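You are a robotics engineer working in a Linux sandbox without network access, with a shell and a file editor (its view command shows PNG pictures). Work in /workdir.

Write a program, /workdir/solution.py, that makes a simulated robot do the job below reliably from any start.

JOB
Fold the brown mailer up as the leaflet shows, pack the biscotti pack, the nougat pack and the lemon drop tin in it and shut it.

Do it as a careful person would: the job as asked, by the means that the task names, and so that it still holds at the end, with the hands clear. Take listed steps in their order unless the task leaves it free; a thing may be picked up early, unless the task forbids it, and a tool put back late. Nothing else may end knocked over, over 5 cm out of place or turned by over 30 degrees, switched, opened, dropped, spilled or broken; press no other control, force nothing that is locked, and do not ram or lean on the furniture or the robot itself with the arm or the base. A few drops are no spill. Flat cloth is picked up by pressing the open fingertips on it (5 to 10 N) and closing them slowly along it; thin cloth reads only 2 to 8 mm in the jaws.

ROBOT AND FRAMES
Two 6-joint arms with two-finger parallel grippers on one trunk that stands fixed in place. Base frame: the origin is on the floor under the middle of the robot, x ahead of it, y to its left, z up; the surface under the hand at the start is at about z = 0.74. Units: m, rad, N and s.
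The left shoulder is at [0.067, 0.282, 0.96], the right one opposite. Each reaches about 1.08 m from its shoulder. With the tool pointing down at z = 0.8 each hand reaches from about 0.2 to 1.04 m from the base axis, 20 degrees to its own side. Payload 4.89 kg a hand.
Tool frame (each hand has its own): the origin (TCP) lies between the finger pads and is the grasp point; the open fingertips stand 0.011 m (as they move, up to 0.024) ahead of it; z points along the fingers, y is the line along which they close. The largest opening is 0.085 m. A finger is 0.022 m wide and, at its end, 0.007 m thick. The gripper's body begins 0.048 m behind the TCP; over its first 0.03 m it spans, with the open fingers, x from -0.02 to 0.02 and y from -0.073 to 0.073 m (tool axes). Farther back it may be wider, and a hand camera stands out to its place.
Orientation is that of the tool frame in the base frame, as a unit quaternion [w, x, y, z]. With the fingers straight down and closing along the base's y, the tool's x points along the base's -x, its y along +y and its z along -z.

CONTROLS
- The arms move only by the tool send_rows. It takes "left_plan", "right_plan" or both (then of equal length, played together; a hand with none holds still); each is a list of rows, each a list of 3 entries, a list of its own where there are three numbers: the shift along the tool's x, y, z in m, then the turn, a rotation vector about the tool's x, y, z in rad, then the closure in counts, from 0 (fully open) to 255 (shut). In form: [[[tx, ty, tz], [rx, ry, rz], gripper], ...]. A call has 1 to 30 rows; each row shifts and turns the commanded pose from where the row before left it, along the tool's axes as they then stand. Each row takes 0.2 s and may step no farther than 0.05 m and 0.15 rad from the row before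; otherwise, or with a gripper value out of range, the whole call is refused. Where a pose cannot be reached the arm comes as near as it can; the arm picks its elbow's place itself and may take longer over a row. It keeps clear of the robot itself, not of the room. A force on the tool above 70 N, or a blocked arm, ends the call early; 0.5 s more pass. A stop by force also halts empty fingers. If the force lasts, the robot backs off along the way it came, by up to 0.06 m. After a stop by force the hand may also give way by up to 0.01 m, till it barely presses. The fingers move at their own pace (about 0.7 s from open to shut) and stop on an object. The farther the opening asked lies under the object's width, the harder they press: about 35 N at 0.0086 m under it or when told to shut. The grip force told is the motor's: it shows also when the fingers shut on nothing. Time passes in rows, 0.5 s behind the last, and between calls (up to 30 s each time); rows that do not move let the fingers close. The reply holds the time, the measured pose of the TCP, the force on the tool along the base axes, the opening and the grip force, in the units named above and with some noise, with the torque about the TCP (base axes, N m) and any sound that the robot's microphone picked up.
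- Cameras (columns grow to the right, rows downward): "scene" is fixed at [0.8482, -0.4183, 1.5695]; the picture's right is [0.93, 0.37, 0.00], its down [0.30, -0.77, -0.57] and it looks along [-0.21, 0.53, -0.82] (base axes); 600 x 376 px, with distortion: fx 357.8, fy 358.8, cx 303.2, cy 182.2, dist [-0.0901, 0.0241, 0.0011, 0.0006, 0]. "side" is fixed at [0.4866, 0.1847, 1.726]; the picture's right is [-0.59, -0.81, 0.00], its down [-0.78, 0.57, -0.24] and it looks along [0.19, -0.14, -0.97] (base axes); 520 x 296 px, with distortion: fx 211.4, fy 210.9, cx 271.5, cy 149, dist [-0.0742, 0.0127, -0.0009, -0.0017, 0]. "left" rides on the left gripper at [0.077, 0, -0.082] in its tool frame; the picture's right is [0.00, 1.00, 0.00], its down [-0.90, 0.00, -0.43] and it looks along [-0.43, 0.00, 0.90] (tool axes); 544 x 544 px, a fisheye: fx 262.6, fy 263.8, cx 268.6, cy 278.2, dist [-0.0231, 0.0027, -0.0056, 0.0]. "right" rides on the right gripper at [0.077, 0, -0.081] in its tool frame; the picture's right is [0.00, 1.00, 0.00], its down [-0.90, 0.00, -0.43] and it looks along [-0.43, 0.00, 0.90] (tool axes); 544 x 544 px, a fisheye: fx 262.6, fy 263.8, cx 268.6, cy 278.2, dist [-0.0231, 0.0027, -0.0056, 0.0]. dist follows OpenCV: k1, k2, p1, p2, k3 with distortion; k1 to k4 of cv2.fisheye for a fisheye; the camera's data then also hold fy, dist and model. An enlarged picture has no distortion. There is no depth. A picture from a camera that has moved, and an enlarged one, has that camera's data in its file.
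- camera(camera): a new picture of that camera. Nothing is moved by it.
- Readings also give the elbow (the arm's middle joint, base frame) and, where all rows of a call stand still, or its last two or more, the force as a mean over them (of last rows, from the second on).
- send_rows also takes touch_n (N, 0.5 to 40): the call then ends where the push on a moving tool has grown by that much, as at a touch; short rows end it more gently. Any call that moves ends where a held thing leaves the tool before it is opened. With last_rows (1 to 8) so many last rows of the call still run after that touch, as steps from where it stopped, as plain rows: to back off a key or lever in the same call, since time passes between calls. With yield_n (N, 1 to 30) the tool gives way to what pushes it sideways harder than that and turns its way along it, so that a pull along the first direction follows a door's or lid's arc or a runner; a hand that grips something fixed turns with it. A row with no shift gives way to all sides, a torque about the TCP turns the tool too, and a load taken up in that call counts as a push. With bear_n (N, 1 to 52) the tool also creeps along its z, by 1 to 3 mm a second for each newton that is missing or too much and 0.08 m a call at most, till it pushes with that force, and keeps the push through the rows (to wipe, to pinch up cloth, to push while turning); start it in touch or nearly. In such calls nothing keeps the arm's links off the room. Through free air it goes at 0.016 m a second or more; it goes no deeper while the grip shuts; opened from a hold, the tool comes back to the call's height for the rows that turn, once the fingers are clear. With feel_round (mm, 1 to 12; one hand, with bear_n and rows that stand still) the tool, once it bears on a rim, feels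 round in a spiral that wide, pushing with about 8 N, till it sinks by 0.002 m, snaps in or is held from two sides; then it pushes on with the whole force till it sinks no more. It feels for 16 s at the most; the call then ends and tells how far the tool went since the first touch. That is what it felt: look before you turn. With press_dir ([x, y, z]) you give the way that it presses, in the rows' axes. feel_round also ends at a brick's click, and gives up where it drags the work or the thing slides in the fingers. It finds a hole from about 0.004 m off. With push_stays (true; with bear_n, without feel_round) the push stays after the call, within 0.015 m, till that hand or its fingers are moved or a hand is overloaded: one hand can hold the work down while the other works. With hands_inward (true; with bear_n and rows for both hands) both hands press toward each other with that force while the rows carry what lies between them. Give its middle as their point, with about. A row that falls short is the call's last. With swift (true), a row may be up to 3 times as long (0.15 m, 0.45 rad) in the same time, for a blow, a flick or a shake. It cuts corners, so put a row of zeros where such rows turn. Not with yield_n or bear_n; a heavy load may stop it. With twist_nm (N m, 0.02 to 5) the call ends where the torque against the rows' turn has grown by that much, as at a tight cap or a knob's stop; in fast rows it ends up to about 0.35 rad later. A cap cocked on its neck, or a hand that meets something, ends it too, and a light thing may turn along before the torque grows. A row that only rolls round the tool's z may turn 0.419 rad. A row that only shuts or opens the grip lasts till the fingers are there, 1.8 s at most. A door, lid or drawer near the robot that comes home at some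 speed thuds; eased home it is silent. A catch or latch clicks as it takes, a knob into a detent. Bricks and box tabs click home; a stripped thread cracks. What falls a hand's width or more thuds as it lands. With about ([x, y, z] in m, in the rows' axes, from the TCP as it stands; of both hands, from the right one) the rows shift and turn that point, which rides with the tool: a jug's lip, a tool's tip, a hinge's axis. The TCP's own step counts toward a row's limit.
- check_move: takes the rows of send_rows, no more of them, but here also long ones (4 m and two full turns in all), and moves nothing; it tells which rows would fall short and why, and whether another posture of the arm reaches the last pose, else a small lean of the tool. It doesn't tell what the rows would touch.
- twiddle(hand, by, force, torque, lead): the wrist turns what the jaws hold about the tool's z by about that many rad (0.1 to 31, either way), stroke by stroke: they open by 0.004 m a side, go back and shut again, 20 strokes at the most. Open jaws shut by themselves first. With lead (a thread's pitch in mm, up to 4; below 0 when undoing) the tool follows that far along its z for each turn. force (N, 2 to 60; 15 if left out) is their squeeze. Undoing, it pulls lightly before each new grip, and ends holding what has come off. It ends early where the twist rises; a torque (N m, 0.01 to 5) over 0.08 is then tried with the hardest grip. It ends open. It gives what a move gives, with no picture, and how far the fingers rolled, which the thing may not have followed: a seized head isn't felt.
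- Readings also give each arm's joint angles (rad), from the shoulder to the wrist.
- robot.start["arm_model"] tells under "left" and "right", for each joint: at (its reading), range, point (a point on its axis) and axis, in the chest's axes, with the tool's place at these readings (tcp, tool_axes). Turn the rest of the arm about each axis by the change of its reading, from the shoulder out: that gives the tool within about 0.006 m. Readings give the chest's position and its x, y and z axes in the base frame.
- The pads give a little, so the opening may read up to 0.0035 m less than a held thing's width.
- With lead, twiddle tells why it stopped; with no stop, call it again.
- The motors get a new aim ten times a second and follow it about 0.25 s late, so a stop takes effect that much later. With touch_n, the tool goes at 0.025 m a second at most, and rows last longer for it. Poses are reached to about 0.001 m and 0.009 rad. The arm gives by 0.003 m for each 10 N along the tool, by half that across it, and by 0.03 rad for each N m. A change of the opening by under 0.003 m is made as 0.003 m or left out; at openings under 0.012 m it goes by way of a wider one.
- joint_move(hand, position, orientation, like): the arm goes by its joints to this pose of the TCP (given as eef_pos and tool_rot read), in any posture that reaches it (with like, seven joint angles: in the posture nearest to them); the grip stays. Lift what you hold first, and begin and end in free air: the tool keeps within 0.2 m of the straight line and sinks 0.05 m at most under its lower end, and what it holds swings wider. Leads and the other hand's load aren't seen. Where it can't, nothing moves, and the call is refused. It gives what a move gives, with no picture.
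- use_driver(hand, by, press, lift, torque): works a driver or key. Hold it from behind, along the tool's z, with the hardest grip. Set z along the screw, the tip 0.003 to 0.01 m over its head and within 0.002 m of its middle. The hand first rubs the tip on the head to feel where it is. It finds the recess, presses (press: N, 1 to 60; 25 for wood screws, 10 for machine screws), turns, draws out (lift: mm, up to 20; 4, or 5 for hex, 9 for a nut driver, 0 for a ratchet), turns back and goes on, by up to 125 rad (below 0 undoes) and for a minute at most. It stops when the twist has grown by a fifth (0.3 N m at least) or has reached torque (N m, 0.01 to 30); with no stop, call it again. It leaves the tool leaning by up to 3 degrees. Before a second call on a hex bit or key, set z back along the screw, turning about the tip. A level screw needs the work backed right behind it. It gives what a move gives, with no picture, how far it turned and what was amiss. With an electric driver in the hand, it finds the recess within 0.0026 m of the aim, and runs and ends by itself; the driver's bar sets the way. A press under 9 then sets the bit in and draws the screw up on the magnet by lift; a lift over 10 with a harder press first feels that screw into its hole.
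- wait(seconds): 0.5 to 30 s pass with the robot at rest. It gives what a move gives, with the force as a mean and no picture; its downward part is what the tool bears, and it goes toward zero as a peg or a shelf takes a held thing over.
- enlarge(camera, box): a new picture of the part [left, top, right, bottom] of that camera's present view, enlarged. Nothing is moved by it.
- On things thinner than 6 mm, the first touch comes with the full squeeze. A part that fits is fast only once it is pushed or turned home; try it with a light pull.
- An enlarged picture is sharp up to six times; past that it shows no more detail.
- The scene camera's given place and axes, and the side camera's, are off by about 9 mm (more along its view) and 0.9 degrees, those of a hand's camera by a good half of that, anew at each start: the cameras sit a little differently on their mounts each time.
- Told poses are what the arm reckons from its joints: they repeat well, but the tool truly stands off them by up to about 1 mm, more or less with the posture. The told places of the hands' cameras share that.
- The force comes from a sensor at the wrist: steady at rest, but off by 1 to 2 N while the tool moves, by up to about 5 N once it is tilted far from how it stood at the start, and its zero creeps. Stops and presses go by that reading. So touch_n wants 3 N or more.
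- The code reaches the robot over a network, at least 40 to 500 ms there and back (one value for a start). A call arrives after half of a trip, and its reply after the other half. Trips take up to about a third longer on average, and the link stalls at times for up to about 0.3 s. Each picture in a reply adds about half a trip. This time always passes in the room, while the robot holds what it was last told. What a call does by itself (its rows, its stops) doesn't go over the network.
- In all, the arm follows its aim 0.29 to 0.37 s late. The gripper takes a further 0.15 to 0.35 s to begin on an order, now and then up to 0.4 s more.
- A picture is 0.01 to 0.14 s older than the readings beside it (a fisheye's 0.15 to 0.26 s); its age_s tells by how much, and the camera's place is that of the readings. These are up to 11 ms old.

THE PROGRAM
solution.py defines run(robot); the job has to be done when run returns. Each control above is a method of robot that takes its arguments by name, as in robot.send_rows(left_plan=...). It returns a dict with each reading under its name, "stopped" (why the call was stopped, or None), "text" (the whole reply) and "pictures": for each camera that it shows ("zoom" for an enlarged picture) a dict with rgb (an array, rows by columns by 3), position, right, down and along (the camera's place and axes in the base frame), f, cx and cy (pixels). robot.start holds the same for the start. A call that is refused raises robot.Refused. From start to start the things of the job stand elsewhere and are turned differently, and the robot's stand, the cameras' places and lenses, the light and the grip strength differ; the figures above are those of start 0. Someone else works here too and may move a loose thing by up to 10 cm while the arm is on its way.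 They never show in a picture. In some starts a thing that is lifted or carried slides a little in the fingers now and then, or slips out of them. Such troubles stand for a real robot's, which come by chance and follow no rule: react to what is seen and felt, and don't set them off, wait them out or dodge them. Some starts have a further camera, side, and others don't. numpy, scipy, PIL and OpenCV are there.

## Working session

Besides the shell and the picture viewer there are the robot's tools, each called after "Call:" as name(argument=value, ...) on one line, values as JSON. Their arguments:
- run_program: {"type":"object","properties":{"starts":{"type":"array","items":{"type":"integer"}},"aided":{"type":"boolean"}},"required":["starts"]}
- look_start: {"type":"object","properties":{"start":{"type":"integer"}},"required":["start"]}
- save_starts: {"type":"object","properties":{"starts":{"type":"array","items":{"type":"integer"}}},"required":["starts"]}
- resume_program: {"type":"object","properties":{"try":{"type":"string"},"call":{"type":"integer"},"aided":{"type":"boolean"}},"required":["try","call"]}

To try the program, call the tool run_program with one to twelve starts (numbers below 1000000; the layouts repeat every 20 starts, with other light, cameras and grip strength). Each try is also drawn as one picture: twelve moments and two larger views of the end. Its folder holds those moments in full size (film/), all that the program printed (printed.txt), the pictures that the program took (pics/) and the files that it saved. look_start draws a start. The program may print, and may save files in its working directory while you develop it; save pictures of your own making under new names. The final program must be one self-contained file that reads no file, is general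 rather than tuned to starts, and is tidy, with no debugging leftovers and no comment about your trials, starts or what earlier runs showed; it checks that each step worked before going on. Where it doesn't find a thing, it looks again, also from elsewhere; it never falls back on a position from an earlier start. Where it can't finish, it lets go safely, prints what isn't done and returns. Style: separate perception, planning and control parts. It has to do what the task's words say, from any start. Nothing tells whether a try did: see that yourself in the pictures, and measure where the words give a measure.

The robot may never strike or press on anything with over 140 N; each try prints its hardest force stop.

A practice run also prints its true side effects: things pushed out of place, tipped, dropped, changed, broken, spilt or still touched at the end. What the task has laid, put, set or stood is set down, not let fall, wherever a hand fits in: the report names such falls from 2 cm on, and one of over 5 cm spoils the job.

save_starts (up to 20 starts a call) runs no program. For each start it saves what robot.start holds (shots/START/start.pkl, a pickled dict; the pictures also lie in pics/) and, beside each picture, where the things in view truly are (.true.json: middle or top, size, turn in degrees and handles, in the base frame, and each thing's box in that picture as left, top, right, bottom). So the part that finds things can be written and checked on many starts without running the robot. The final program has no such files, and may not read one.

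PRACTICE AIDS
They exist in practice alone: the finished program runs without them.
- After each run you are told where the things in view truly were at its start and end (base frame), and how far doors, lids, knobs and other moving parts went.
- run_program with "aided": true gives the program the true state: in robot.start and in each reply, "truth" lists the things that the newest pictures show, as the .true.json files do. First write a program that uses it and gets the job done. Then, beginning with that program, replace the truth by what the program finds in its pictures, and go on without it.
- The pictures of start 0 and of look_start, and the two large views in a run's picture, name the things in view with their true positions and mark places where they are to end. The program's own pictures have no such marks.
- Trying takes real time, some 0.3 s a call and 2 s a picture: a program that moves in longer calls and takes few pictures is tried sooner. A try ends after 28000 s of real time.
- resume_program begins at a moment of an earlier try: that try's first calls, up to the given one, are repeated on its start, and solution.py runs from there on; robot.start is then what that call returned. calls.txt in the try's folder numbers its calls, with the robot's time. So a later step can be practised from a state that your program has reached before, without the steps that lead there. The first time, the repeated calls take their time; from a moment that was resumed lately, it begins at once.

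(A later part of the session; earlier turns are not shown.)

```bash
cd /workdir && cat src/c_perception.py
```

```text
# ======================================================================================================
# Perception
# ======================================================================================================

CELL = 4.0
GRID_LOW, GRID_SIZE = np.array([120.0, -900.0]), (280, 450)


def grid_points(z):
    cells = np.stack(np.indices(GRID_SIZE), axis=-1) * CELL + GRID_LOW
    return np.dstack([cells, np.full(GRID_SIZE, z)])


def sample(image, pixels, order=1):
    return map_coordinates(image, [pixels[..., 1], pixels[..., 0]], order=order, output=float)


class View:
    """One picture, its camera model and the colour classes of its pixels.

    `mount` is the camera's correction: a shift and a turn in its own axes, shared by all of its pictures.
    """

    def __init__(self, picture, mount):
        self.lens, self.mount = picture, mount
        self.position = np.array(picture["position"]) * 1000
        self.axes = np.column_stack([picture[k] for k in ("right", "down", "along")])
        red, green, blue = cv2.split(cv2.GaussianBlur(picture["rgb"].astype(np.float32), (0, 0), 0.8) + 4)
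        warm, leafy, light = np.log(red / blue), np.log(green / np.sqrt(red * blue)), np.log(red + green + blue)
        top = (warm < -0.1) & (light > 4.7)
        base = [np.median(f[top]) if top.sum() > 300 else usual for f, usual in ((warm, -0.27), (leafy, 0), (light, 5.9))]
        warm, leafy, light = warm - base[0], leafy - base[1], light - base[2]
        self.table = (warm > -0.3) & (warm < 0.19) & (np.abs(leafy) < 0.045) & (light > -1.0)
        self.colours = {"brown": (warm > 0.58) & (warm < 1.5) & (leafy > -0.04) & (leafy < 0.22) & (light > -1.5),
                        "red": (warm > 0.5) & (leafy < -0.08),
                        "blue": (warm < 0.05) & (leafy < -0.06),
                        "yellow": (warm > 0.42) & (leafy > -0.04) & (light > -1.5)}
        self.contrasts = dict.fromkeys(self.colours, red - np.exp(base[0]) * blue)
        self.contrasts["blue"] = np.exp(base[1] + base[0] / 2) * blue - green

    def project(self, points):
        """Pixels of base-frame points; what the camera cannot see comes to lie far outside the picture."""
        lens = self.lens
        tilt = Rotation.from_rotvec(np.radians(self.mount[3:])).as_matrix()
        x, y, z = np.moveaxis(((points - self.position) @ self.axes - self.mount[:3]) @ tilt, -1, 0)
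        r = np.hypot(x, y) + 1e-9
        angle = np.minimum(np.arctan2(r, z), 1.3)
        if lens.get("model") == "fisheye":
            k = lens["dist"]
            stretch = angle * np.polyval([k[3], k[2], k[1], k[0], 1], angle ** 2) / r
            u, v = x * stretch, y * stretch
        else:
            u, v = x * np.tan(angle) / r, y * np.tan(angle) / r
            k1, k2, p1, p2, k3 = lens.get("dist") if lens.get("dist") is not None else np.zeros(5)
            r2 = u * u + v * v
            gain = np.polyval([k3, k2, k1, 1], np.minimum(r2, 2.0))
            u, v = u * gain + 2 * p1 * u * v + p2 * (r2 + 2 * u * u), v * gain + p1 * (r2 + 2 * v * v) + 2 * p2 * u * v
        return np.stack([lens["f"] * u + lens["cx"], (lens.get("fy") or lens["f"]) * v + lens["cy"]], axis=-1)

    def scale(self, points):
        """Pixels per millimetre at these points."""
        return self.lens["f"] / np.linalg.norm(points - self.position, axis=-1)

    def cover(self, shape, state):
        """The pixels that a shape would cover."""
        mask = np.zeros(self.table.shape, np.uint8)
        for k, (R, shift) in enumerate(zip(*shape.placing(state))):
            flat = np.vstack([np.pad(shape.outlines[k], ((0, 0), (0, 1))), shape.rim[shape.owner == k][::4]])
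            pixels = self.project(np.vstack([flat, flat + shape.thickness * Z]) @ R.T + shift)
            cv2.fillConvexPoly(mask, cv2.convexHull(np.round(pixels * 8).astype(np.int32)), 1, shift=3)
        return mask

    def edges(self, shape, state, reach):
        """Pairs points of a shape's silhouette with the nearest edges between its colour and the ground's."""
        along = np.cross(Z, shape.normal)
        low, high, ahead, out = (self.project(shape.place(state, shape.rim + d, shape.owner)) for d in
                                 (0, shape.thickness * Z, along, shape.normal))
        normal = unit((ahead - low)[:, ::-1] * [1, -1] + 1e-9)
        normal *= np.where(np.sum((out - low) * normal, axis=1) < 0, -1, 1)[:, None]
        upper = np.sum((high - low) * normal, axis=1) > 0
        points = shape.rim + np.outer(upper, shape.thickness * Z)
        pixels = np.where(upper[:, None], high, low)
        scale = self.scale(shape.place(state, points, shape.owner))
        keep = (sample(self.cover(shape, state), pixels + 2.5 * normal, 0) == 0) & \
               (np.linalg.norm(ahead - low, axis=1) > 0.3 * scale)
        points, owners, pixels, normal, scale = (a[keep] for a in (points, shape.owner, pixels, normal, scale))
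        span = np.clip(reach * scale, 2, 60)
        offsets = np.arange(-np.ceil(span.max(initial=2)) - 3, np.ceil(span.max(initial=2)) + 3.1, 0.5)
        line = pixels[:, None] + offsets[:, None] * normal[:, None]
        level = sample(self.contrasts[shape.colour], line)
        body = self.colours[shape.colour]
        ground = np.any([self.table, *(self.colours[c] for c in ("brown", "red", "blue"))], axis=0) & ~body
        fall = np.roll(level, 2, axis=1) - np.roll(level, -2, axis=1)
        before, after = np.roll(fall, 1, axis=1), np.roll(fall, -1, axis=1)
        found = (fall > 4) & (fall >= before) & (fall > after) & (np.abs(offsets) <= span[:, None]) & \
                (np.roll(sample(body, line, 0), 4, axis=1) > 0) & \
                (np.roll(sample(ground, line, 0), -6, axis=1) > 0)
        rows = np.flatnonzero(found.any(axis=1))
        best = np.argmin(np.where(found, np.abs(offsets), np.inf), axis=1)[rows]
        a, b, c = before[rows, best], fall[rows, best], after[rows, best]
        seen = pixels[rows] + (offsets[best] + 0.25 * (a - c) / (a - 2 * b + c))[:, None] * normal[rows]
        return points[rows], owners[rows], seen, normal[rows], scale[rows]

    def shares(self, shape, state):
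        """The areas (mm2) of its own colour and of bare table inside a shape's silhouette."""
        mask = self.cover(shape, state) > 0
        area = self.scale(frame_of(state).origin) ** -2
        return area * np.array([np.count_nonzero(mask & self.colours[shape.colour]), np.count_nonzero(mask & self.table)])


def agreement(shape, state, views):
    own, bare = sum(view.shares(shape, state) for view in views)
    return own - bare


def climb(shape, state, views, sizes, rounds=3):
    """Shifts the named values of a state by ever smaller steps for as long as it covers the thing better."""
    best = agreement(shape, state, views)
    for level in range(rounds):
        improved = True
        while improved:
            improved = False
            for (name, size), sign in itertools.product(sizes.items(), (1, -1)):
                trial = {**state, name: state.get(name, 0.0) + sign * size / 2 ** level}
                score = agreement(shape, trial, views)
                if score > best + 2:
                    state, best, improved = trial, score, True
    return state


def fit(shape, state, views, spread, reaches=(12, 8, 5, 3, 3), mounts=()):
    """Fits a shape's silhouette to the pictures.

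    `spread` names the free values with their uncertainty; `mounts` are camera corrections that are adjusted
    along, in place. Returns the state, the uncertainty left in each free value and the share of edges that fit.
    """
    names = list(spread)
    sigma = np.array([*spread.values(), *[6, 6, 6, 0.6, 0.6, 0.6] * len(mounts)], float)
    prior = np.array([state.get(name, 0.0) for name in names] + [0.0] * 6 * len(mounts))
    values = np.concatenate([prior[:len(names)], *mounts])

    def adopt(values):
        for k, mount in enumerate(mounts):
            mount[:] = values[len(names) + 6 * k:][:6]
        return {**state, **dict(zip(names, values))}

    def misses(values):
        now = adopt(values)
        return np.concatenate([np.sum((view.project(shape.place(now, points, owners)) - seen) * normal, axis=1) / scale
                               for view, (points, owners, seen, normal, scale) in zip(views, pairs)])

    for reach in reaches:
        pairs = [view.edges(shape, adopt(values), reach) for view in views]
        noise = np.concatenate([0.6 + 0.6 / pair[4] for pair in pairs])
        miss = misses(values)
        slope = np.column_stack([(misses(values + 0.01 * d) - miss) / 0.01 for d in np.eye(len(values))])
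        change = np.zeros(len(values))
        for _ in range(6):
            weight = noise ** -2 / (1 + ((miss + slope @ change) / (0.3 * reach * noise)) ** 2)
            information = slope.T @ (slope * weight[:, None]) + np.diag(sigma ** -2)
            change = np.linalg.solve(information, (prior - values) / sigma ** 2 - slope.T @ (weight * miss))
        values = values + change
    doubt = np.sqrt(np.diag(np.linalg.inv(information)))
    return adopt(values), dict(zip(names, doubt)), np.count_nonzero(np.abs(miss + slope @ change) < noise) / max(len(miss), 20)


def from_above(views, z, mask_of):
    """How many of the views show a colour class at each cell of the table's grid, taken at height z."""
    points = grid_points(z)
    return sum(sample(mask_of(view), view.project(points), 0) for view in views).astype(np.float32)


def table_top(views, z):
    """The cells seen as bare table, and the whole top around them."""
    bare = cv2.morphologyEx(np.uint8(from_above(views, z, lambda v: v.table) > 0), cv2.MORPH_OPEN, np.ones((5, 5)))
    count, labels, stats, _ = cv2.connectedComponentsWithStats(bare)
    require(count > 1, "the table is not in sight")
    areas = stats[1:, cv2.CC_STAT_AREA]
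    bare = np.isin(labels, 1 + np.flatnonzero(areas > 0.25 * areas.max()))
    top = np.zeros(GRID_SIZE, np.uint8)
    cv2.fillConvexPoly(top, cv2.convexHull(cv2.findNonZero(np.uint8(bare))), 1)
    return bare, top > 0


def footprint(shape, state, size=GRID_SIZE, low=GRID_LOW):
    mask = np.zeros(size, np.uint8)
    frame = frame_of(state)
    for outline in shape.outlines:
        cells = (frame.point(np.pad(outline, ((0, 0), (0, 1))))[:, :2] - low) / CELL
        cv2.fillConvexPoly(mask, np.round(cells[:, ::-1] * 8).astype(np.int32), 1, shift=3)
    return mask


def grown(mask, by):
    return cv2.distanceTransform(np.uint8(mask == 0), cv2.DIST_L2, 5) * CELL <= by


def search(shape, views, z, region, mailer=None):
    """The place and turn at which a flat-lying shape best explains the views, within a region of the grid."""
    def body(view):
        if shape is TIN:
            return view.colours[shape.colour] & (cv2.dilate(view.cover(MAILER, mailer), np.ones((15, 15))) == 0)
        return view.colours[shape.colour]

    own = from_above(views, z + shape.thickness, body)
    bare = from_above(views, z + shape.thickness, lambda v: v.table)
    evidence = np.float32((own - bare) / np.maximum(own + bare, 1) * region)
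    half = int(np.linalg.norm(shape.rim, axis=1).max() / CELL) + 6
    best = (-np.inf, None)
    for yaw in range(0, shape.period, 4):
        inside = footprint(shape, dict(x=0, y=0, z=0, yaw=yaw), (2 * half + 1,) * 2, -half * CELL)
        around = grown(inside, 14) & ~grown(inside, 5)
        score = cv2.filter2D(evidence, -1, np.float32(inside / inside.sum() - 0.4 * around / around.sum()),
                             borderType=cv2.BORDER_CONSTANT)
        cell = np.unravel_index(np.argmax(score), GRID_SIZE)
        if score[cell] > best[0]:
            best = score[cell], dict(zip("xy", GRID_LOW + CELL * np.array(cell)), z=z, yaw=float(yaw))
    return best


def find(shape, views, z, region, mailer=None):
    """The state of a flat-lying shape, or None if it is not in sight."""
    score, state = search(shape, views, z, region, mailer)
    if score > 0.7:
        return fit(shape, state, views, dict(x=15, y=15, yaw=8), (16, 10, 6, 4, 3))[0]
    return None


def confirm(shape, state, views):
    """The refined state of a good that still lies about where it was, else None."""
    found, doubt, quality = fit(shape, state, views, dict(x=10, y=10, yaw=8), (10, 6, 4, 3))
    own, bare = sum(view.shares(shape, found) for view in views)
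    return found if quality > 0.5 and bare < 0.15 * own and max(doubt["x"], doubt["y"]) < 1.5 else None


def follow(shape, state, views, angles):
    """The new place of a shape and the named angles, starting from what was known of them."""
    spread = dict(x=6, y=6, yaw=2, **dict.fromkeys(angles, 10))
    found, _, quality = fit(shape, state, views, spread)
    own, bare = sum(view.shares(shape, found) for view in views)
    if quality < 0.6 or bare > 0.05 * own:
        rough = climb(shape, state, views, dict(x=24, y=24, yaw=8, **dict.fromkeys(angles, 16)))
        again = fit(shape, rough, views, spread)[0]
        if agreement(shape, again, views) > own - bare:
            return again
    return found


def distance_to(mask):
    """A function that tells how far base-frame points are from a mask's cells."""
    field = cv2.distanceTransform(np.uint8(mask == 0), cv2.DIST_L2, 5) * CELL
    return lambda points: sample(field, (np.atleast_2d(points)[:, 1::-1] - GRID_LOW[::-1]) / CELL)


class Table:
    """The top's extent, its bare parts and the furniture that stands on it."""

    def __init__(self, views, z, mailer, goods=None):
        self.bare, self.top = table_top(views, z)
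        known = np.any([footprint(*thing) for thing in {MAILER: mailer, **(goods or {})}.items()], axis=0)
        other_things = np.uint8(self.top & ~self.bare & ~grown(known, 10))
        core = cv2.morphologyEx(other_things, cv2.MORPH_OPEN, np.ones((20, 20)))
        self.fixed = grown(core, 30) & (cv2.morphologyEx(other_things, cv2.MORPH_OPEN, np.ones((4, 4))) > 0)
        self.to_fixed, self.to_edge = distance_to(self.fixed), distance_to(~self.top)


class Eyes:
    """Takes pictures and keeps the cameras' corrections."""

    def __init__(self, robot):
        self.robot = robot
        pictures = robot.start["pictures"]
        self.mounts = {camera: np.zeros(6) for camera in pictures}
        self.first = {camera: View(picture, self.mounts[camera]) for camera, picture in pictures.items()}
        self.fixed = [camera for camera in pictures if camera not in HANDS]

    def plain(self, cameras=HANDS):
        return [View(self.robot.camera(camera=c)["pictures"][c], self.mounts[c]) for c in cameras]

    def calibrate(self, blank, views, cameras, free=("x", "y", "yaw")):
        """Corrects the cameras' mounts by the flat blank's outline; returns the blank's state."""
        mounts = [self.mounts[camera] for camera in cameras]
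        return fit(MAILER, blank, views, dict.fromkeys(free, 10), (25, 18, 12, 8, 5, 3, 3), mounts)[0]

    def enlarged(self, point, radius):
        """Views of the fixed cameras around a point."""
        views = []
        for camera in self.fixed:
            whole = self.first[camera]
            size = np.array(whole.table.shape[::-1])
            half = np.minimum(radius * whole.scale(point) * size / size[1], size / 2)
            middle = np.clip(whole.project(point), half, size - half)
            box = [int(v) for v in (*(middle - half), *(middle + half))]
            views.append(View(self.robot.enlarge(camera=camera, box=box)["pictures"]["zoom"], self.mounts[camera]))
        return views
```

```bash
cd /workdir && cat src/d_planning.py src/e_control.py
```

```text
# ======================================================================================================
# Planning: where things go
# ======================================================================================================

# Opposite edges of the flat blank: the point between them, the direction to the left hand's, half their distance.
SPANS = [(np.array(middle), sign * across, half) for middle, across, half in (
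    ([0, 76.5, 0], X, 144.8), ([0, -76.5, 0], X, 144.8), ([0, 175.7, 0], X, 135.9), ([28, 77.9, 0], Y, 189.6))
    for sign in (1, -1)]
GRIP_DEPTH = 12.0
SPOTS = {BISCOTTI: (-24.0, -1.0, CARD), NOUGAT: (-24.0, -1.0, CARD + BISCOTTI.thickness), TIN: (59.0, -1.0, CARD)}


def bare_spot(table, near):
    """A spot of bare table with room around it, near a point."""
    points = grid_points(near[2])
    cost = np.where(grown(~table.bare, 45), np.inf, np.linalg.norm(points - near, axis=-1))
    return points[np.unravel_index(np.argmin(cost), GRID_SIZE)]


def choose_workplace(table, z):
    """Where to fold: lid away from the robot, clear of the furniture, the front wall well on the top."""
    def cost(frame):
        room, rest = table.to_fixed(frame.point(MAILER.rim)).min(), table.to_edge(frame.point([25, -125, 0]))[0]
        x, y, _ = frame.origin
        return 0.2 * abs(x - 575) + 0.5 * abs(y) + 3 * max(0, 35 - room) + 3 * max(0, 30 - rest)

    return min((Frame([x, y, z], -90) for x in range(420, 700, 5) for y in range(-120, 121, 20)), key=cost)


def blank_path(table, start, goal):
    """Close-set frames that lead the flat blank to the goal while it keeps off the furniture."""
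    def room(frame):
        return table.to_fixed(frame.point(MAILER.rim)).min()

    middle, swing = 45 * Y, wrap(goal.yaw - start.yaw)
    a, b = start.point(middle), goal.point(middle)
    count = int(max(np.linalg.norm(b - a) / 8, abs(swing) / 2.5)) + 2
    path = []
    for k, share in enumerate(np.linspace(0, 1, count + 1)):
        yaw = start.yaw + share * swing
        wanted = min(20, room(start) + 4 * k, room(goal) + 4 * (count - k))
        options = [Frame(a + share * (b - a) - turn(Z, yaw) @ middle - back * X, yaw) for back in range(0, 120, 3)]
        path.append(next((frame for frame in options if room(frame) >= wanted), options[-1]))
    return path


def between_pads(frame, span, height, play):
    """Poses that set one pad of each hand against two opposite edges of the flat blank."""
    middle, across, half = span
    poses = {}
    for hand, s in SIDE.items():
        R = axes(leaning(-s * across, 6), np.cross(Z, across))
        poses[hand] = frame.pose(middle - s * (half + play) * across + height * Z, R, 64, pad(R, 64, -s * across))
    return poses


def first_stroke(table, path):
    """The span by which the hands can take the blank farthest along its path, and that part of the path."""
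    def askew(frame, span):
        return abs(wrap(heading(frame.R @ span[1]) - 90))

    def fits(frame, span):
        pads = [frame.point(span[0] + s * (span[2] + 10) * span[1]) for s in (-1, 1)]
        return askew(frame, span) < 72 and table.to_edge(pads).min() > 12 and table.to_fixed(pads).min() > 40

    strokes = [(span, list(itertools.takewhile(lambda frame: fits(frame, span), path))) for span in SPANS]
    return max(strokes, key=lambda stroke: len(stroke[1]))


def zone_of_work(path):
    """The cells that the blank sweeps or that the hands need around its final place."""
    swept = np.any([footprint(MAILER, state_of(frame)) for frame in path], axis=0)
    return grown(swept, 25) | grown(footprint(MAILER, state_of(path[-1])), 70)


def parking_place(table, zone, shape, goods):
    """The nearest free place outside the zone of work."""
    state = goods[shape]
    others = np.any([footprint(s, goods[s]) for s in goods if s is not shape], axis=0)
    points = grid_points(state["z"])
    far = np.linalg.norm(points - frame_of(state).origin, axis=-1)
    in_reach = (points[..., 0] > 340) & (np.hypot(points[..., 0], np.abs(points[..., 1]) - 282) < 800)
    for margin in (1.0, 0.5):
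        blocked = grown(zone, 15) | grown(~table.top, 50 * margin) | grown(table.fixed, 70 * margin) | grown(others, 60 * margin)
        options = []
        for yaw in (0, 90):
            outline = footprint(shape, dict(x=0, y=0, z=0, yaw=yaw), (41, 41), -20 * CELL)
            cost = np.where((cv2.dilate(np.uint8(blocked), outline) == 0) & in_reach, far, np.inf)
            cell = np.unravel_index(np.argmin(cost), GRID_SIZE)
            options.append((cost[cell], yaw, points[cell]))
        cost, yaw, point = min(options, key=lambda option: option[0])
        if np.isfinite(cost):
            return Frame(point, yaw)
    raise Trouble(f"there is no free place for the {shape.name}")


def grasp(hand, shape, frame, extra=0.0):
    """The grip from above across a good's width, the camera toward the robot and the hand's own side."""
    own_side = np.array([-1, -SIDE[hand], 0])
    camera = frame.R[:, 0] * np.sign(frame.R[:, 0] @ own_side + 1e-9)
    pose = Frame(frame.origin, 0).pose((shape.thickness - GRIP_DEPTH) * Z, axes(-Z, camera), shape.width)
    return pose.opened(min(OPEN, shape.width + extra))


def free_grasp(hand, shape, state, to_obstacle):
    """The grip whose open fingers have the most room."""
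    def merit(pose):
        fingers = [pose.p + pose.R @ [x, s * (pose.opening / 2 + 7), 0] for x in (-11, 0, 11) for s in (-1, 1)]
        return min(to_obstacle(fingers).min(), 10) + 0.2 * pose.opening

    yaws = (45 * SIDE[hand], 0, 90, -45 * SIDE[hand]) if shape is TIN else (state["yaw"],)
    return max((grasp(hand, shape, frame_of({**state, "yaw": yaw}), extra) for yaw in yaws for extra in (32, 22, 12)),
               key=merit)


def lookout(hand, point, outward=0.0, ahead=0.0):
    """A pose high beside a point; the camera is on the robot's side or turned outward from there."""
    s = SIDE[hand]
    return Frame(point, 0).pose([ahead, -s * 210, 300], axes(-Z, [-cos(outward), -s * sin(outward), 0]), OPEN)


# ======================================================================================================
# Planning: hand poses on the mailer
# ======================================================================================================

class Crease:
    """A fold line, the direction in which its panel lies when flat and the one to which it rises."""

    def __init__(self, origin, out, up=Z):
        self.origin, self.out, self.up = np.array(origin, float), unit(out), unit(up)

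    def along(self, deg):
        return cos(deg) * self.out + sin(deg) * self.up

    def behind(self, deg):
        return sin(deg) * self.out - cos(deg) * self.up

    def at(self, deg, radius, off=0.0):
        return self.origin + radius * self.along(deg) + off * self.behind(deg)


FRONT = Crease([0, -HALF_Y, CARD / 2], -Y)
PRISED = Crease([25, -HALF_Y, CARD / 2], -Y)
BACK = Crease([0, HALF_Y, CARD / 2], Y)
LID = Crease([0, 55.5, WALL + CARD / 2], Z, -Y)

# Stages of rolling a side wall: the inner pad's x, the fingertips' z, the opening and the hand's lean.
# The second wall is held closer by its ears, so its tabs have to be pushed home from low down.
ROLL = {RIGHT: [(215, 130, 80, 15), (215, 68, 80, 15), (165, 82, 80, 25), (110, 96, 80, 35), (92, 95, 80, 45),
                (78, 82, 80, 45), (73, 68, 80, 45), (73, 55, 80, 45), (70, 50, 38, 45), (72, 41, 30, 45),
                (78, 36, 23, 45), (84, 34, 17, 45), (88, 33, 13, 45)],
        LEFT: [(215, 130, 80, 10), (215, 68, 80, 10), (165, 82, 80, 10), (110, 96, 80, 10), (92, 90, 80, 10),
               (78, 76, 80, 10), (71, 62, 80, 10), (70, 52, 80, 10), (66, 46, 40, 10), (65, 28, 37, 10),
               (65, 13, 37, 10), (72, 13, 30, 10), (78, 13, 23, 10), (84, 13, 17, 10), (88, 13, 13, 10),
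               (85, 13, 19, 10), (85, 33, 19, 45)]}


def side_crease(hand):
    return Crease([SIDE[hand] * HALF_X, 0, CARD / 2], SIDE[hand] * X)


def tuck_crease(lid):
    return Crease(LID.at(lid, LID_LENGTH), LID.along(lid), -LID.behind(lid))


def pad(R, opening, toward):
    """The middle of the tip of that finger's pad which stands on the given side."""
    return np.array([0, np.sign(R[:, 1] @ toward) * opening / 2, 0])


def knuckle(R, toward):
    """The spot of the shut fingertips that stands out most toward a direction."""
    d = np.clip(6 * R.T @ unit(toward), -1, 1)
    return np.array([11 * d[0], 5 * d[1], 0])


def swung(box, crease, pose, deg):
    """A pose turned about a fold line."""
    Q, centre = turn(box.R @ np.cross(crease.out, crease.up), deg), box.point(crease.origin)
    return Pose(centre + Q @ (pose.p - centre), Q @ pose.R, pose.opening)


def carried(pose, old, new):
    """The pose that keeps its place on a thing which moves from one frame to another."""
    return Pose(new.point(old.local(pose.p)), new.R @ old.R.T @ pose.R, pose.opening)


def aside(box, hand, height, opening=SHUT):
    """Where an idle hand waits and watches."""
    return Frame(box.origin, -90).pose([SIDE[hand] * 250, -40, height], axes(-Z, [SIDE[hand], -1, 0]), opening)


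def on_base(box, hand, z):
    """The shut fingertips hold the base down: the left hand behind the front wall, the right one in the middle."""
    spot, R = {LEFT: ((-5, 12), axes(leaning([-1, 0.6, 0], 42), [-1, -1, 0])),
               RIGHT: ((0, -10), axes(leaning([1, -0.6, 0], 20), -Y))}[hand]
    return box.pose([*spot, z], R, SHUT, knuckle(R, -Z))


def at_front_edge(box, z, opening=50):
    """The right hand's outer pad stands just before the flat front wall's end."""
    R = axes(leaning(-Y, np.degrees(4.6 / opening)), X)
    return box.pose([25, -HALF_Y - WALL - 6, z], R, opening, pad(R, opening, -Y))


def cradle(box, crease, length, deg, slope, camera, opening, overlap):
    """The outer finger, rising at `slope`, carries a panel's end."""
    R = axes(-crease.along(slope), camera)
    tip = crease.at(deg, length, CARD / 2) - overlap * crease.along(max(deg, slope))
    return box.pose(tip, R, opening, pad(R, opening, crease.behind(slope)))


def front_grip(box, hand, deg, x=25, lean=0, radius=36):
    s = SIDE[hand]
    return box.pose(FRONT.at(deg, radius) + s * x * X, axes(-cos(lean) * FRONT.along(deg) - sin(lean) * s * X, s * X))


def under_lid(box, deg):
    """The left hand's lower finger lies under the lid's far corner, at the root of the wing."""
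    x, radius = np.interp(deg, [7.5, 90], [72, 62]), np.interp(deg, [7.5, 90], [169, 148])
    fingers, behind = leaning(-X, 45), BACK.behind(deg)
    jaws = unit(behind - fingers * (behind @ fingers))
    tip = BACK.at(deg, radius, CARD / 2) - x * X + (87 - x) * behind * (fingers @ behind) / fingers[0]
    return box.pose(tip, np.column_stack([np.cross(jaws, fingers), jaws, fingers]), OPEN, [0, OPEN / 2, 0])


def lid_grip(box, hand, back):
    """The pinch on the lid across its wing, while the lid is in line with the back wall."""
    s = SIDE[hand]
    return swung(box, BACK, box.pose(BACK.at(90, 142) + s * 56 * X, axes(leaning(s * X, 45), s * X)), back - 90)


def behind_ear(box, hand, wall, wall_deg, deg, off=CARD / 2):
    s, stages = SIDE[hand], [0, 60, 90, 115, 140, 160]
    columns = {FRONT: ([35, 35, 35, 30, 22, 15], [12, 3, 0, -3, -8, -14], [0, 0, 0, 0, 0, 0]),
               BACK: ([40, 40, 35, 25, 15, 10], [15, -5, -25, -30, -35, -35], [0, 8, 12, 8, -1, -7])}[wall]
    outward, backward, give = (np.interp(deg, stages, column) for column in columns)
    tilt = wall_deg + give
    ear = Crease(wall.at(tilt, 28) + s * 94.8 * X, s * X, -wall.behind(tilt))
    R = axes(-wall.along(tilt) - tan(outward) * s * X - tan(backward) * wall.behind(tilt), s * X)
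    return box.pose(ear.at(deg, 37, off), R, SHUT, knuckle(R, -ear.behind(deg)))


def side_grip(box, hand, deg, slope):
    """The pinch on the inner wall, just beyond the outer wall's end."""
    side = side_crease(hand)
    tip = side.at(deg, 58) + 7 * side.along((deg + slope) / 2) + 28 * side.along(slope)
    return box.pose(tip, axes(-side.along(slope) + 0.14 * Y, -Y))


def straddle(box, hand, x, z, opening, lean):
    """The fingers stand on both sides of a side wall, the inner pad at x."""
    y = np.interp(lean, [10, 45], [0, 3])
    return box.pose([SIDE[hand] * (x + opening / 2), y, z], axes(leaning(-Y, lean), -Y), opening)


def on_wall_top(box, side, x, z):
    """The other hand reaches across the tray and bears on a side wall's top."""
    s = SIDE[side]
    R = axes([1.43 * s, 0.42, -1], [-0.3 * s, -1, 0])
    return box.pose([s * x, 13, z], R, SHUT, knuckle(R, -Z))


def top_grip(box, hand, lid, tuck=None):
    """The pinch from above on the lid's far end or, with its angle given, on the tuck flap."""
    s = SIDE[hand]
    pose = box.pose(LID.at(0, 92 if tuck is None else LID_LENGTH + 17) + s * 30 * X, axes(leaning(s * X, 20), s * X))
    return swung(box, LID, swung(box, tuck_crease(0), pose, tuck or 0), lid)


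def behind_wing(box, hand, lid, deg, off=CARD / 2):
    s, stages = SIDE[hand], [0, 45, 90, 115, 140, 160]
    outward, forward = np.interp(deg, stages, [40, 40, 40, 35, 30, 24]), np.interp(deg, stages, [-12, -5, 10, 25, 35, 40])
    wing = Crease(LID.at(0, 66) + s * 86.9 * X, s * X, -Y)
    R = axes([-s * tan(outward), tan(forward), -1], s * X)
    return swung(box, LID, box.pose(wing.at(deg, 37, off), R, SHUT, knuckle(R, -wing.behind(deg))), lid)


def on_rim(box, x, z):
    """The right hand's shut fingertips bear on the right wall's top from outside."""
    return box.pose([x, -15, z], axes(leaning(X, 22), X), SHUT, [-4, 0, 0])


def on_lid(box, lid, lean, opening):
    """The left hand's far fingertip bears on the lid's outside."""
    R = axes(leaning(-Y, lean), -X)
    return box.pose(LID.at(lid, 80, -1), R, opening, pad(R, opening, Y))


def astride(box, lid, tuck, opening=None):
    """One fingertip bears on the lid and the other on the tuck flap."""
    span = LID.at(lid, 80, -1) - tuck_crease(lid).at(tuck, 32, -1)
    return on_lid(box, lid, heading(span[1:]), opening or np.linalg.norm(span))


# ======================================================================================================
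# Control
# ======================================================================================================

STIFFNESS = 3.3


class Arms:
    """Turns absolute poses into rows; keeps the commanded poses, what each hand holds and the clicks heard."""

    def __init__(self, robot):
        self.robot, self.reply, self.clicks = robot, robot.start, 0
        self.aim = {hand: self.measured(hand).opened(OPEN) for hand in HANDS}
        self.holds = dict.fromkeys(HANDS)

    def measured(self, hand):
        w, x, y, z = self.reply[hand + "_tool_rot"]
        return Pose(np.array(self.reply[hand + "_eef_pos"]) * 1000, Rotation.from_quat([x, y, z, w]).as_matrix(),
                    self.opening(hand))

    def opening(self, hand):
        return self.reply[hand + "_opening"] * 1000

    def force(self, hand):
        return np.array(self.reply[hand + "_contact_force"])

    def resync(self, hand):
        self.aim[hand] = self.measured(hand).opened(self.aim[hand].opening)

    def wait(self, seconds):
        self.reply = self.robot.wait(seconds=seconds)

    def track(self, hand, way, step):
        poses = [self.aim[hand]]
        for b in [way] if isinstance(way, Pose) else way:
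            a = poses[-1]
            swing = Rotation.from_matrix(a.R.T @ b.R).as_rotvec()
            count = 1 + int(0.999 * max(np.linalg.norm(b.p - a.p) / step, np.linalg.norm(swing) / 0.14))
            poses += [Pose(a.p + (b.p - a.p) * share, a.R @ Rotation.from_rotvec(swing * share).as_matrix(), b.opening)
                      for share in np.arange(1, count + 1) / count]
        return poses[1:]

    def send(self, tracks, **options):
        """Plays up to 30 poses a hand and returns why the call was stopped, if it was."""
        plans = {}
        for hand, poses in tracks.items():
            plans[hand + "_plan"] = [
                [(a.R.T @ (b.p - a.p) / 1000).tolist(), Rotation.from_matrix(a.R.T @ b.R).as_rotvec().tolist(),
                 int(round(255 * (1 - np.clip(b.opening / OPEN, 0, 1))))] for a, b in zip([self.aim[hand]] + poses, poses)]
        self.reply = self.robot.send_rows(**plans, **options)
        self.clicks += sum(line.count("click") for line in self.reply["text"].splitlines() if line.startswith("heard"))
        short = "out of reach" in self.reply["text"]
        for hand, poses in tracks.items():
            self.aim[hand] = poses[-1]
            if self.reply["stopped"] or short or "bear_n" in options:
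                self.resync(hand)
        require(not short, "a pose is out of reach")
        return self.reply["stopped"]

    def move(self, ways, step=40.0, **options):
        """Moves one or both hands through their poses; returns False if a touch that was asked for ended it."""
        while any(ways.values()):
            tracks = {hand: self.track(hand, way or self.aim[hand], step) for hand, way in ways.items()}
            count = min(30, max(map(len, tracks.values())))
            stop = self.send({hand: (poses + poses[-1:] * count)[:count] for hand, poses in tracks.items()}, **options)
            if stop and "as much as was asked" in stop:
                return False
            if stop:
                require("left the tool" in stop, "a hand ran into something")
                self.check_holds()
                count = int(re.search(r"row (\d+)", stop).group(1))
            ways = {hand: poses[count:] or (poses[-1:] if stop else []) for hand, poses in tracks.items()}
        self.check_holds()
        return True

    def gripping(self, hand):
        return self.opening(hand) > 1.3 and self.reply[hand + "_finger_force"] > 2.5

    def check_holds(self):
        for hand, thing in self.holds.items():
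            if thing and not self.gripping(hand):
                self.holds[hand] = None
                raise Trouble(f"the {thing} slipped from the {hand} hand")

    def go(self, hand, way, **options):
        return self.move({hand: way}, **options)

    def shift(self, hand, by, **options):
        return self.go(hand, self.aim[hand].shifted(by), **options)

    def arrive(self, ways, step=40.0):
        """Moves through free air and makes sure that the last poses are reached."""
        ways = {hand: [way] if isinstance(way, Pose) else list(way) for hand, way in ways.items()}
        for tolerance in (2, 2, 5):
            self.move({hand: way + way[-1:] for hand, way in ways.items()}, step)
            for hand in ways:
                self.resync(hand)
            ways = {hand: way[-1:] for hand, way in ways.items() if not self.aim[hand].near(way[-1], tolerance, tolerance)}
        require(not ways, "a pose is out of reach")

    def travel(self, goals, height):
        """Goes up to a height, across with the camera turning past the robot's side, and down."""
        def raised(pose):
            return pose.shifted(max(0, height - pose.tip()[2]) * Z)

        ways = {}
        for hand, way in goals.items():
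            way = [way] if isinstance(way, Pose) else list(way)
            a, b = raised(self.aim[hand]), raised(way[0])
            halfway = Pose((a.p + b.p) / 2, axes(-Z, -X), b.opening)
            roundabout = abs(heading(-a.R[:, 0]) - heading(-b.R[:, 0])) > 135
            ways[hand] = way if self.aim[hand].near(way[0].shifted((self.aim[hand].p - way[0].p) * Z), 15, 10) \
                else [a] + [halfway] * int(roundabout) + [b] + way
        self.arrive(ways)

    def grip(self, hand, opening):
        self.holds[hand] = None
        self.go(hand, self.aim[hand].opened(opening))

    def pinch(self, hand, thing, thickness=CARD):
        self.grip(hand, SHUT)
        require(0.5 * thickness < self.opening(hand) < thickness + 4, f"the {hand} hand missed the {thing}")
        self.holds[hand] = thing

    def clasp(self, hand, thing, width):
        """Closes on a good no harder than is needed to hold it."""
        self.grip(hand, width + 4)
        for opening in width - np.array([3.0, 6.5]):
            self.grip(hand, opening)
            if self.reply[hand + "_finger_force"] > 5:
                break
        require(self.gripping(hand), f"the {hand} hand missed the {thing}")
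        self.holds[hand] = thing

    def withdraw(self, hand, opening=40, by=110):
        self.grip(hand, opening)
        self.go(hand, self.aim[hand].backed(by))

    def feel(self, hand, depth):
        """Lowers the fingertips until they just bear on something; returns its height."""
        idle = self.force(hand)[2]
        require(not self.shift(hand, -depth * Z, touch_n=3), "the fingers found no ground")
        for _ in range(8):
            self.go(hand, [self.aim[hand].shifted(-0.6 * Z)] * 3)
            if self.force(hand)[2] - idle > 1.2:
                break
        return self.aim[hand].sole() + (self.force(hand)[2] - idle) / STIFFNESS

    def bear(self, hand, direction, newton, by=0.0, rows=5):
        """Pushes along a direction, shifting meanwhile if asked to; the push stays until the hand moves again."""
        start = self.aim[hand]
        stop = self.send({hand: [start.shifted(np.multiply(by, (k + 1) / rows)) for k in range(rows)]},
                         bear_n=newton, push_stays=True, press_dir=(start.R.T @ unit(direction)).tolist())
        require(not stop or "left the tool" in stop, "a hand ran into something")

    def ease(self, hand, direction=Z):
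        """Ends a push by drawing the hand off."""
        self.shift(hand, 35 * unit(direction), step=10)
        self.resync(hand)
```

```bash
cd /workdir && sed -n 1,270p src/f_job.py
```

```text
# ======================================================================================================
# The job
# ======================================================================================================

TABLE_HEIGHT = 740.0
LOW, HIGH = 140.0, 275.0


class Job:
    """Each step can start over from hands that are clear of the work."""

    def __init__(self, robot):
        self.arms, self.eyes = Arms(robot), Eyes(robot)
        self.z, self.table, self.workplace = TABLE_HEIGHT, None, None
        self.mailer, self.goods, self.packed, self.locked = None, {}, [], []

    def plan(self):
        return [("find the mailer and the goods", self.survey),
                ("clear the workplace", self.clear_workplace),
                ("bring the blank to the workplace", self.bring_blank),
                ("fold the front wall up", self.fold_front),
                ("fold the back wall up", self.fold_back),
                ("fold the right ears in", lambda: self.fold_ears(RIGHT)),
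                ("fold the left ears in", lambda: self.fold_ears(LEFT)),
                ("roll and lock the right wall", lambda: self.fold_side(RIGHT)),
                ("roll and lock the left wall", lambda: self.fold_side(LEFT)),
                ("lean the lid back", self.open_lid),
                ("pack the biscotti pack", lambda: self.pack(BISCOTTI)),
                ("pack the nougat pack", lambda: self.pack(NOUGAT)),
                ("pack the lemon drop tin", lambda: self.pack(TIN)),
                ("fold the left wing in", lambda: self.fold_wing(LEFT)),
                ("fold the right wing in", lambda: self.fold_wing(RIGHT)),
                ("fold the tuck flap", self.fold_tuck),
                ("shut the lid", self.shut_lid)]

    def attempt(self, what, step, tries=4):
        for _ in range(tries):
            try:
                step()
                return True
            except (Trouble, self.arms.robot.Refused) as trouble:
                print(f"While trying to {what}: {trouble}.")
            self.back_off()
        return False

    # ---- looking ----

    @property
    def box(self):
        return frame_of(self.mailer)

    def angle(self, name):
        return self.mailer.get(name, 0.0)

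    def ceiling(self):
        """The height at which the fingertips pass over everything."""
        return self.z + (HIGH if self.mailer is None or self.angle("back") > 5 else LOW)

    def look(self, *angles):
        """Updates the mailer's place and the named fold angles."""
        views = self.eyes.plain() + self.eyes.enlarged(self.box.point([0, 40, 50]), 250)
        self.mailer = follow(MAILER, self.mailer, views, angles)

    def look_around(self, point, turns=(90, -60)):
        views = []
        for outward in turns:
            self.arms.travel({hand: lookout(hand, point, outward) for hand in HANDS}, self.z + HIGH)
            views += self.eyes.plain()
        return views

    def approach(self, goals, *angles):
        """Takes the hands to poses that depend on the mailer's place, until a look from there confirms that place."""
        for _ in range(4):
            box = self.box
            self.arms.travel(goals(box), self.ceiling())
            self.look(*angles)
            if self.box.near(box, 8, 3):
                return self.box
        raise Trouble("the mailer does not stay in place")

    def survey(self):
        views = [self.eyes.first[hand] for hand in HANDS]
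        blank = find(MAILER, views, self.z, grown(table_top(views, self.z)[1], 60))
        for ahead in (450, 650):
            if blank is None:
                views += self.look_around([ahead, 0, self.z])
                blank = find(MAILER, views, self.z, grown(table_top(views, self.z)[1], 60))
        require(blank is not None, "the mailer is not in sight")
        middle = frame_of(blank).point(45 * Y)
        spot = bare_spot(Table(views, self.z, blank), middle - 200 * Y)
        self.arms.travel({RIGHT: Frame(spot, 0).pose(25 * Z, axes(-Z, -X))}, self.z + HIGH)
        self.z = self.arms.feel(RIGHT, 55)
        views = self.look_around(middle * [1, 0.5, 0] + self.z * Z)
        blank = find(MAILER, views, self.z, grown(table_top(views, self.z)[1], 60))
        require(blank is not None, "the mailer is not in sight")
        self.mailer = self.eyes.calibrate(blank, views, HANDS)
        self.calibrate_fixed()
        self.table = Table(views, self.z, self.mailer)
        for shape in GOODS:
            self.locate(shape, views)
        self.table = Table(views, self.z, self.mailer, self.goods)
        self.workplace = choose_workplace(self.table, self.z)

    def calibrate_fixed(self):
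        self.eyes.calibrate(self.mailer, self.eyes.enlarged(self.box.point(45 * Y), 260), self.eyes.fixed, ())

    def locate(self, shape, views):
        """Finds a good on the table: where it was, else anywhere in view, else from other places."""
        region = self.table.top & ~self.table.fixed
        state = shape in self.goods and confirm(shape, self.goods[shape], views)
        state = state or find(shape, views, self.z, region, self.mailer)
        for ahead, side in ((560, 0), (560, 200), (560, -200)):
            state = state or find(shape, self.look_around([ahead, side, self.z]), self.z, region, self.mailer)
        require(state, f"the {shape.name} is not in sight")
        self.goods[shape] = state
        return frame_of(state)

    # ---- handling the goods ----

    def pick(self, shape):
        """Grips a good from above and lifts it a little; returns the hand."""
        arms = self.arms
        others = [footprint(s, state) for s, state in self.goods.items() if s is not shape and s not in self.packed]
        to_obstacle = distance_to(np.any(others + [self.table.fixed], axis=0))
        for _ in range(6):
            place = frame_of(self.goods[shape])
            hand = LEFT if place.origin[1] > self.box.origin[1] else RIGHT
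            grip = free_grasp(hand, shape, self.goods[shape], to_obstacle)
            arms.travel({hand: grip.shifted(70 * Z), other(hand): aside(self.box, other(hand), HIGH)}, self.ceiling())
            if not self.locate(shape, self.eyes.plain([hand])).near(place, 3, 4, shape.period):
                continue
            arms.go(hand, grip.shifted(30 * Z))
            free = arms.shift(hand, -30 * Z, touch_n=4)
            still = free and confirm(shape, self.goods[shape], self.eyes.plain([hand]))
            if still and frame_of(still).near(place, 4, 5, shape.period):
                arms.clasp(hand, shape.name, shape.width)
                arms.shift(hand, 32 * Z, step=12)
                return hand
            arms.shift(hand, 70 * Z)
        raise Trouble(f"the {shape.name} cannot be gripped")

    def set_down(self, hand, shape, pose):
        """Lowers a held good until it rests and lets go of it."""
        arms = self.arms
        arms.arrive({hand: pose.shifted(8 * Z)}, step=14)
        arms.shift(hand, -9 * Z, touch_n=3)
        arms.grip(hand, shape.width + 6)
        arms.shift(hand, 70 * Z, step=20)

    def clear_workplace(self):
        zone = zone_of_work(blank_path(self.table, self.box, self.workplace))
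        for shape in GOODS:
            if np.any(zone & (footprint(shape, self.goods[shape]) > 0)):
                hand = self.pick(shape)
                place = parking_place(self.table, zone, shape, self.goods)
                put = grasp(hand, shape, place).opened(self.arms.aim[hand].opening)
                self.arms.travel({hand: put.shifted(32 * Z)}, self.z)
                self.set_down(hand, shape, put)
                self.goods[shape] = state_of(place)
                self.locate(shape, self.eyes.plain([hand]))

    def pack(self, shape):
        arms = self.arms
        hand = self.pick(shape)
        s, opening = SIDE[hand], arms.aim[hand].opening
        put = lambda: grasp(hand, shape, Frame(self.box.point(SPOTS[shape]), self.box.yaw)).opened(opening)
        beside = put().shifted(self.box.R @ [s * 235 - SPOTS[shape][0], 0, 85 - SPOTS[shape][2]])
        in_the_clear = s * self.box.local(arms.aim[hand].p)[0] > 200
        arms.travel({hand: beside}, self.z + 95 if in_the_clear else self.ceiling() + 15)
        self.look()
        arms.arrive({hand: put().shifted((85 - SPOTS[shape][2]) * Z)}, step=25)
        self.set_down(hand, shape, put())
        self.packed.append(shape)
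        self.eyes.plain([hand])
        arms.shift(hand, 60 * Z)
        self.look()

    # ---- moving the flat blank ----

    def slide_blank(self, span, frames):
        """Takes the blank lightly between two pads that rest on the table and leads it through some frames."""
        arms, box = self.arms, self.box
        arms.arrive(between_pads(box, span, 7, 6), step=20)
        idle = arms.force(LEFT) - arms.force(RIGHT)
        ground = {hand: arms.feel(hand, 14) - self.z - 0.7 for hand in HANDS}
        require(abs(ground[LEFT] - ground[RIGHT]) < 3.5, "a finger stands on the blank")

        def lead(*stages):
            pairs = [between_pads(frame, span, height, play) for frame, height, play in stages]
            arms.move({hand: [pair[hand].shifted(ground[hand] * Z) for pair in pairs] for hand in HANDS})

        lead((box, 0, 4), (box, 0, 2))
        for play in np.arange(0.5, -4.1, -0.75):
            lead((box, 0, play), (box, 0, play))
            if (arms.force(LEFT) - arms.force(RIGHT) - idle) @ box.R @ span[1] / 2 > 6:
                break
        lead(*[(frame, 0, play) for frame in frames[1:] + frames[-1:]], (frames[-1], 0, 5), (frames[-1], 20, 5), (frames[-1], 90, 5))
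        self.mailer.update(state_of(frames[-1]))

    def bring_blank(self):
        """Slides the blank to the workplace, in as many strokes as the hands need."""
        for _ in range(8):
            if self.box.near(self.workplace, 12, 3):
                return self.calibrate_fixed()
            span, frames = first_stroke(self.table, blank_path(self.table, self.box, self.workplace))
            require(len(frames) > 1, "the hands find no hold on the blank")
            self.arms.travel(between_pads(self.box, span, 70, 6), self.ceiling())
            self.look()
            if self.box.near(frames[0], 5, 2):
                self.slide_blank(span, frames)
                self.arms.travel({hand: aside(self.box, hand, 200, OPEN) for hand in HANDS}, self.ceiling())
                self.look()
        raise Trouble("the blank does not follow the hands")

    # ---- front and back wall ----

    def hold_base(self, hand, newton):
        self.arms.arrive({hand: on_base(self.box, hand, 20)})
        self.arms.go(hand, on_base(self.box, hand, CARD + 1), step=8)
        self.arms.bear(hand, -Z, newton)

    def leave_base(self, hand):
        self.arms.ease(hand)
        self.arms.travel({hand: aside(self.box, hand, 200)}, self.z + LOW)

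    def prise_front(self):
        """Lifts the front wall's end off the table by the friction of a pad that presses on its edge."""
        arms, box = self.arms, self.box
        arms.arrive({RIGHT: [at_front_edge(box, 70), at_front_edge(box, 7)]})
        require(arms.feel(RIGHT, 14) < self.z + 2, "the finger stands on the front wall")
        arms.shift(RIGHT, box.R @ (7 * Y), step=2.5)
        arms.bear(RIGHT, box.R @ Y, 15)
        stages = (0, 10, 22, 35, 48)
        for a, b in zip(stages, stages[1:]):
            arms.bear(RIGHT, box.R @ -PRISED.along((a + b) / 2), 15, box.R @ (PRISED.at(b, WALL) - PRISED.at(a, WALL)), 3)
        arms.ease(RIGHT, box.R @ PRISED.along(48))
        self.mailer["front"] = 15
        self.look("front")

    def fold_front(self):
        arms = self.arms
        self.approach(lambda box: {LEFT: on_base(box, LEFT, 90), RIGHT: at_front_edge(box, 90)}, "front")
        self.hold_base(LEFT, 38)
        for _ in range(3):
            if self.angle("front") < 11:
                self.prise_front()
        require(self.angle("front") >= 11, "the front wall does not come up")
        box = self.box
        ramp = [cradle(box, PRISED, WALL, deg, 58, X, 36, 14) for deg in (19, 30, 40, 50, 58)]
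        arms.arrive({RIGHT: [ramp[0].shifted(box.R @ [0, -25, up]) for up in (50, 0)]})
        arms.go(RIGHT, ramp, step=6)
        arms.go(RIGHT, front_grip(box, RIGHT, 58).opened(36), step=3)
        arms.pinch(RIGHT, "front wall")
        self.leave_base(LEFT)
        arms.go(RIGHT, [front_grip(box, RIGHT, deg, radius=38) for deg in steps(58, 142, 7)])
        arms.wait(10)
        arms.go(RIGHT, [front_grip(box, RIGHT, deg, radius=38) for deg in steps(142, 90, 7)])
        self.mailer["front"] = 90
        self.look()

    def take_front(self, hand, x=50, lean=18):
        """Pinches the front wall upright and, if need be, carries the mailer back to the workplace by it."""
        arms = self.arms
        if arms.holds[hand] == "front wall":
            return
        grip = lambda box, deg: front_grip(box, hand, deg, x, lean)
        box = self.approach(lambda box: {hand: grip(box, self.angle("front")).opened(40).backed(60)}, "front", "back")
        arms.go(hand, grip(box, self.angle("front")).opened(40), step=15)
```

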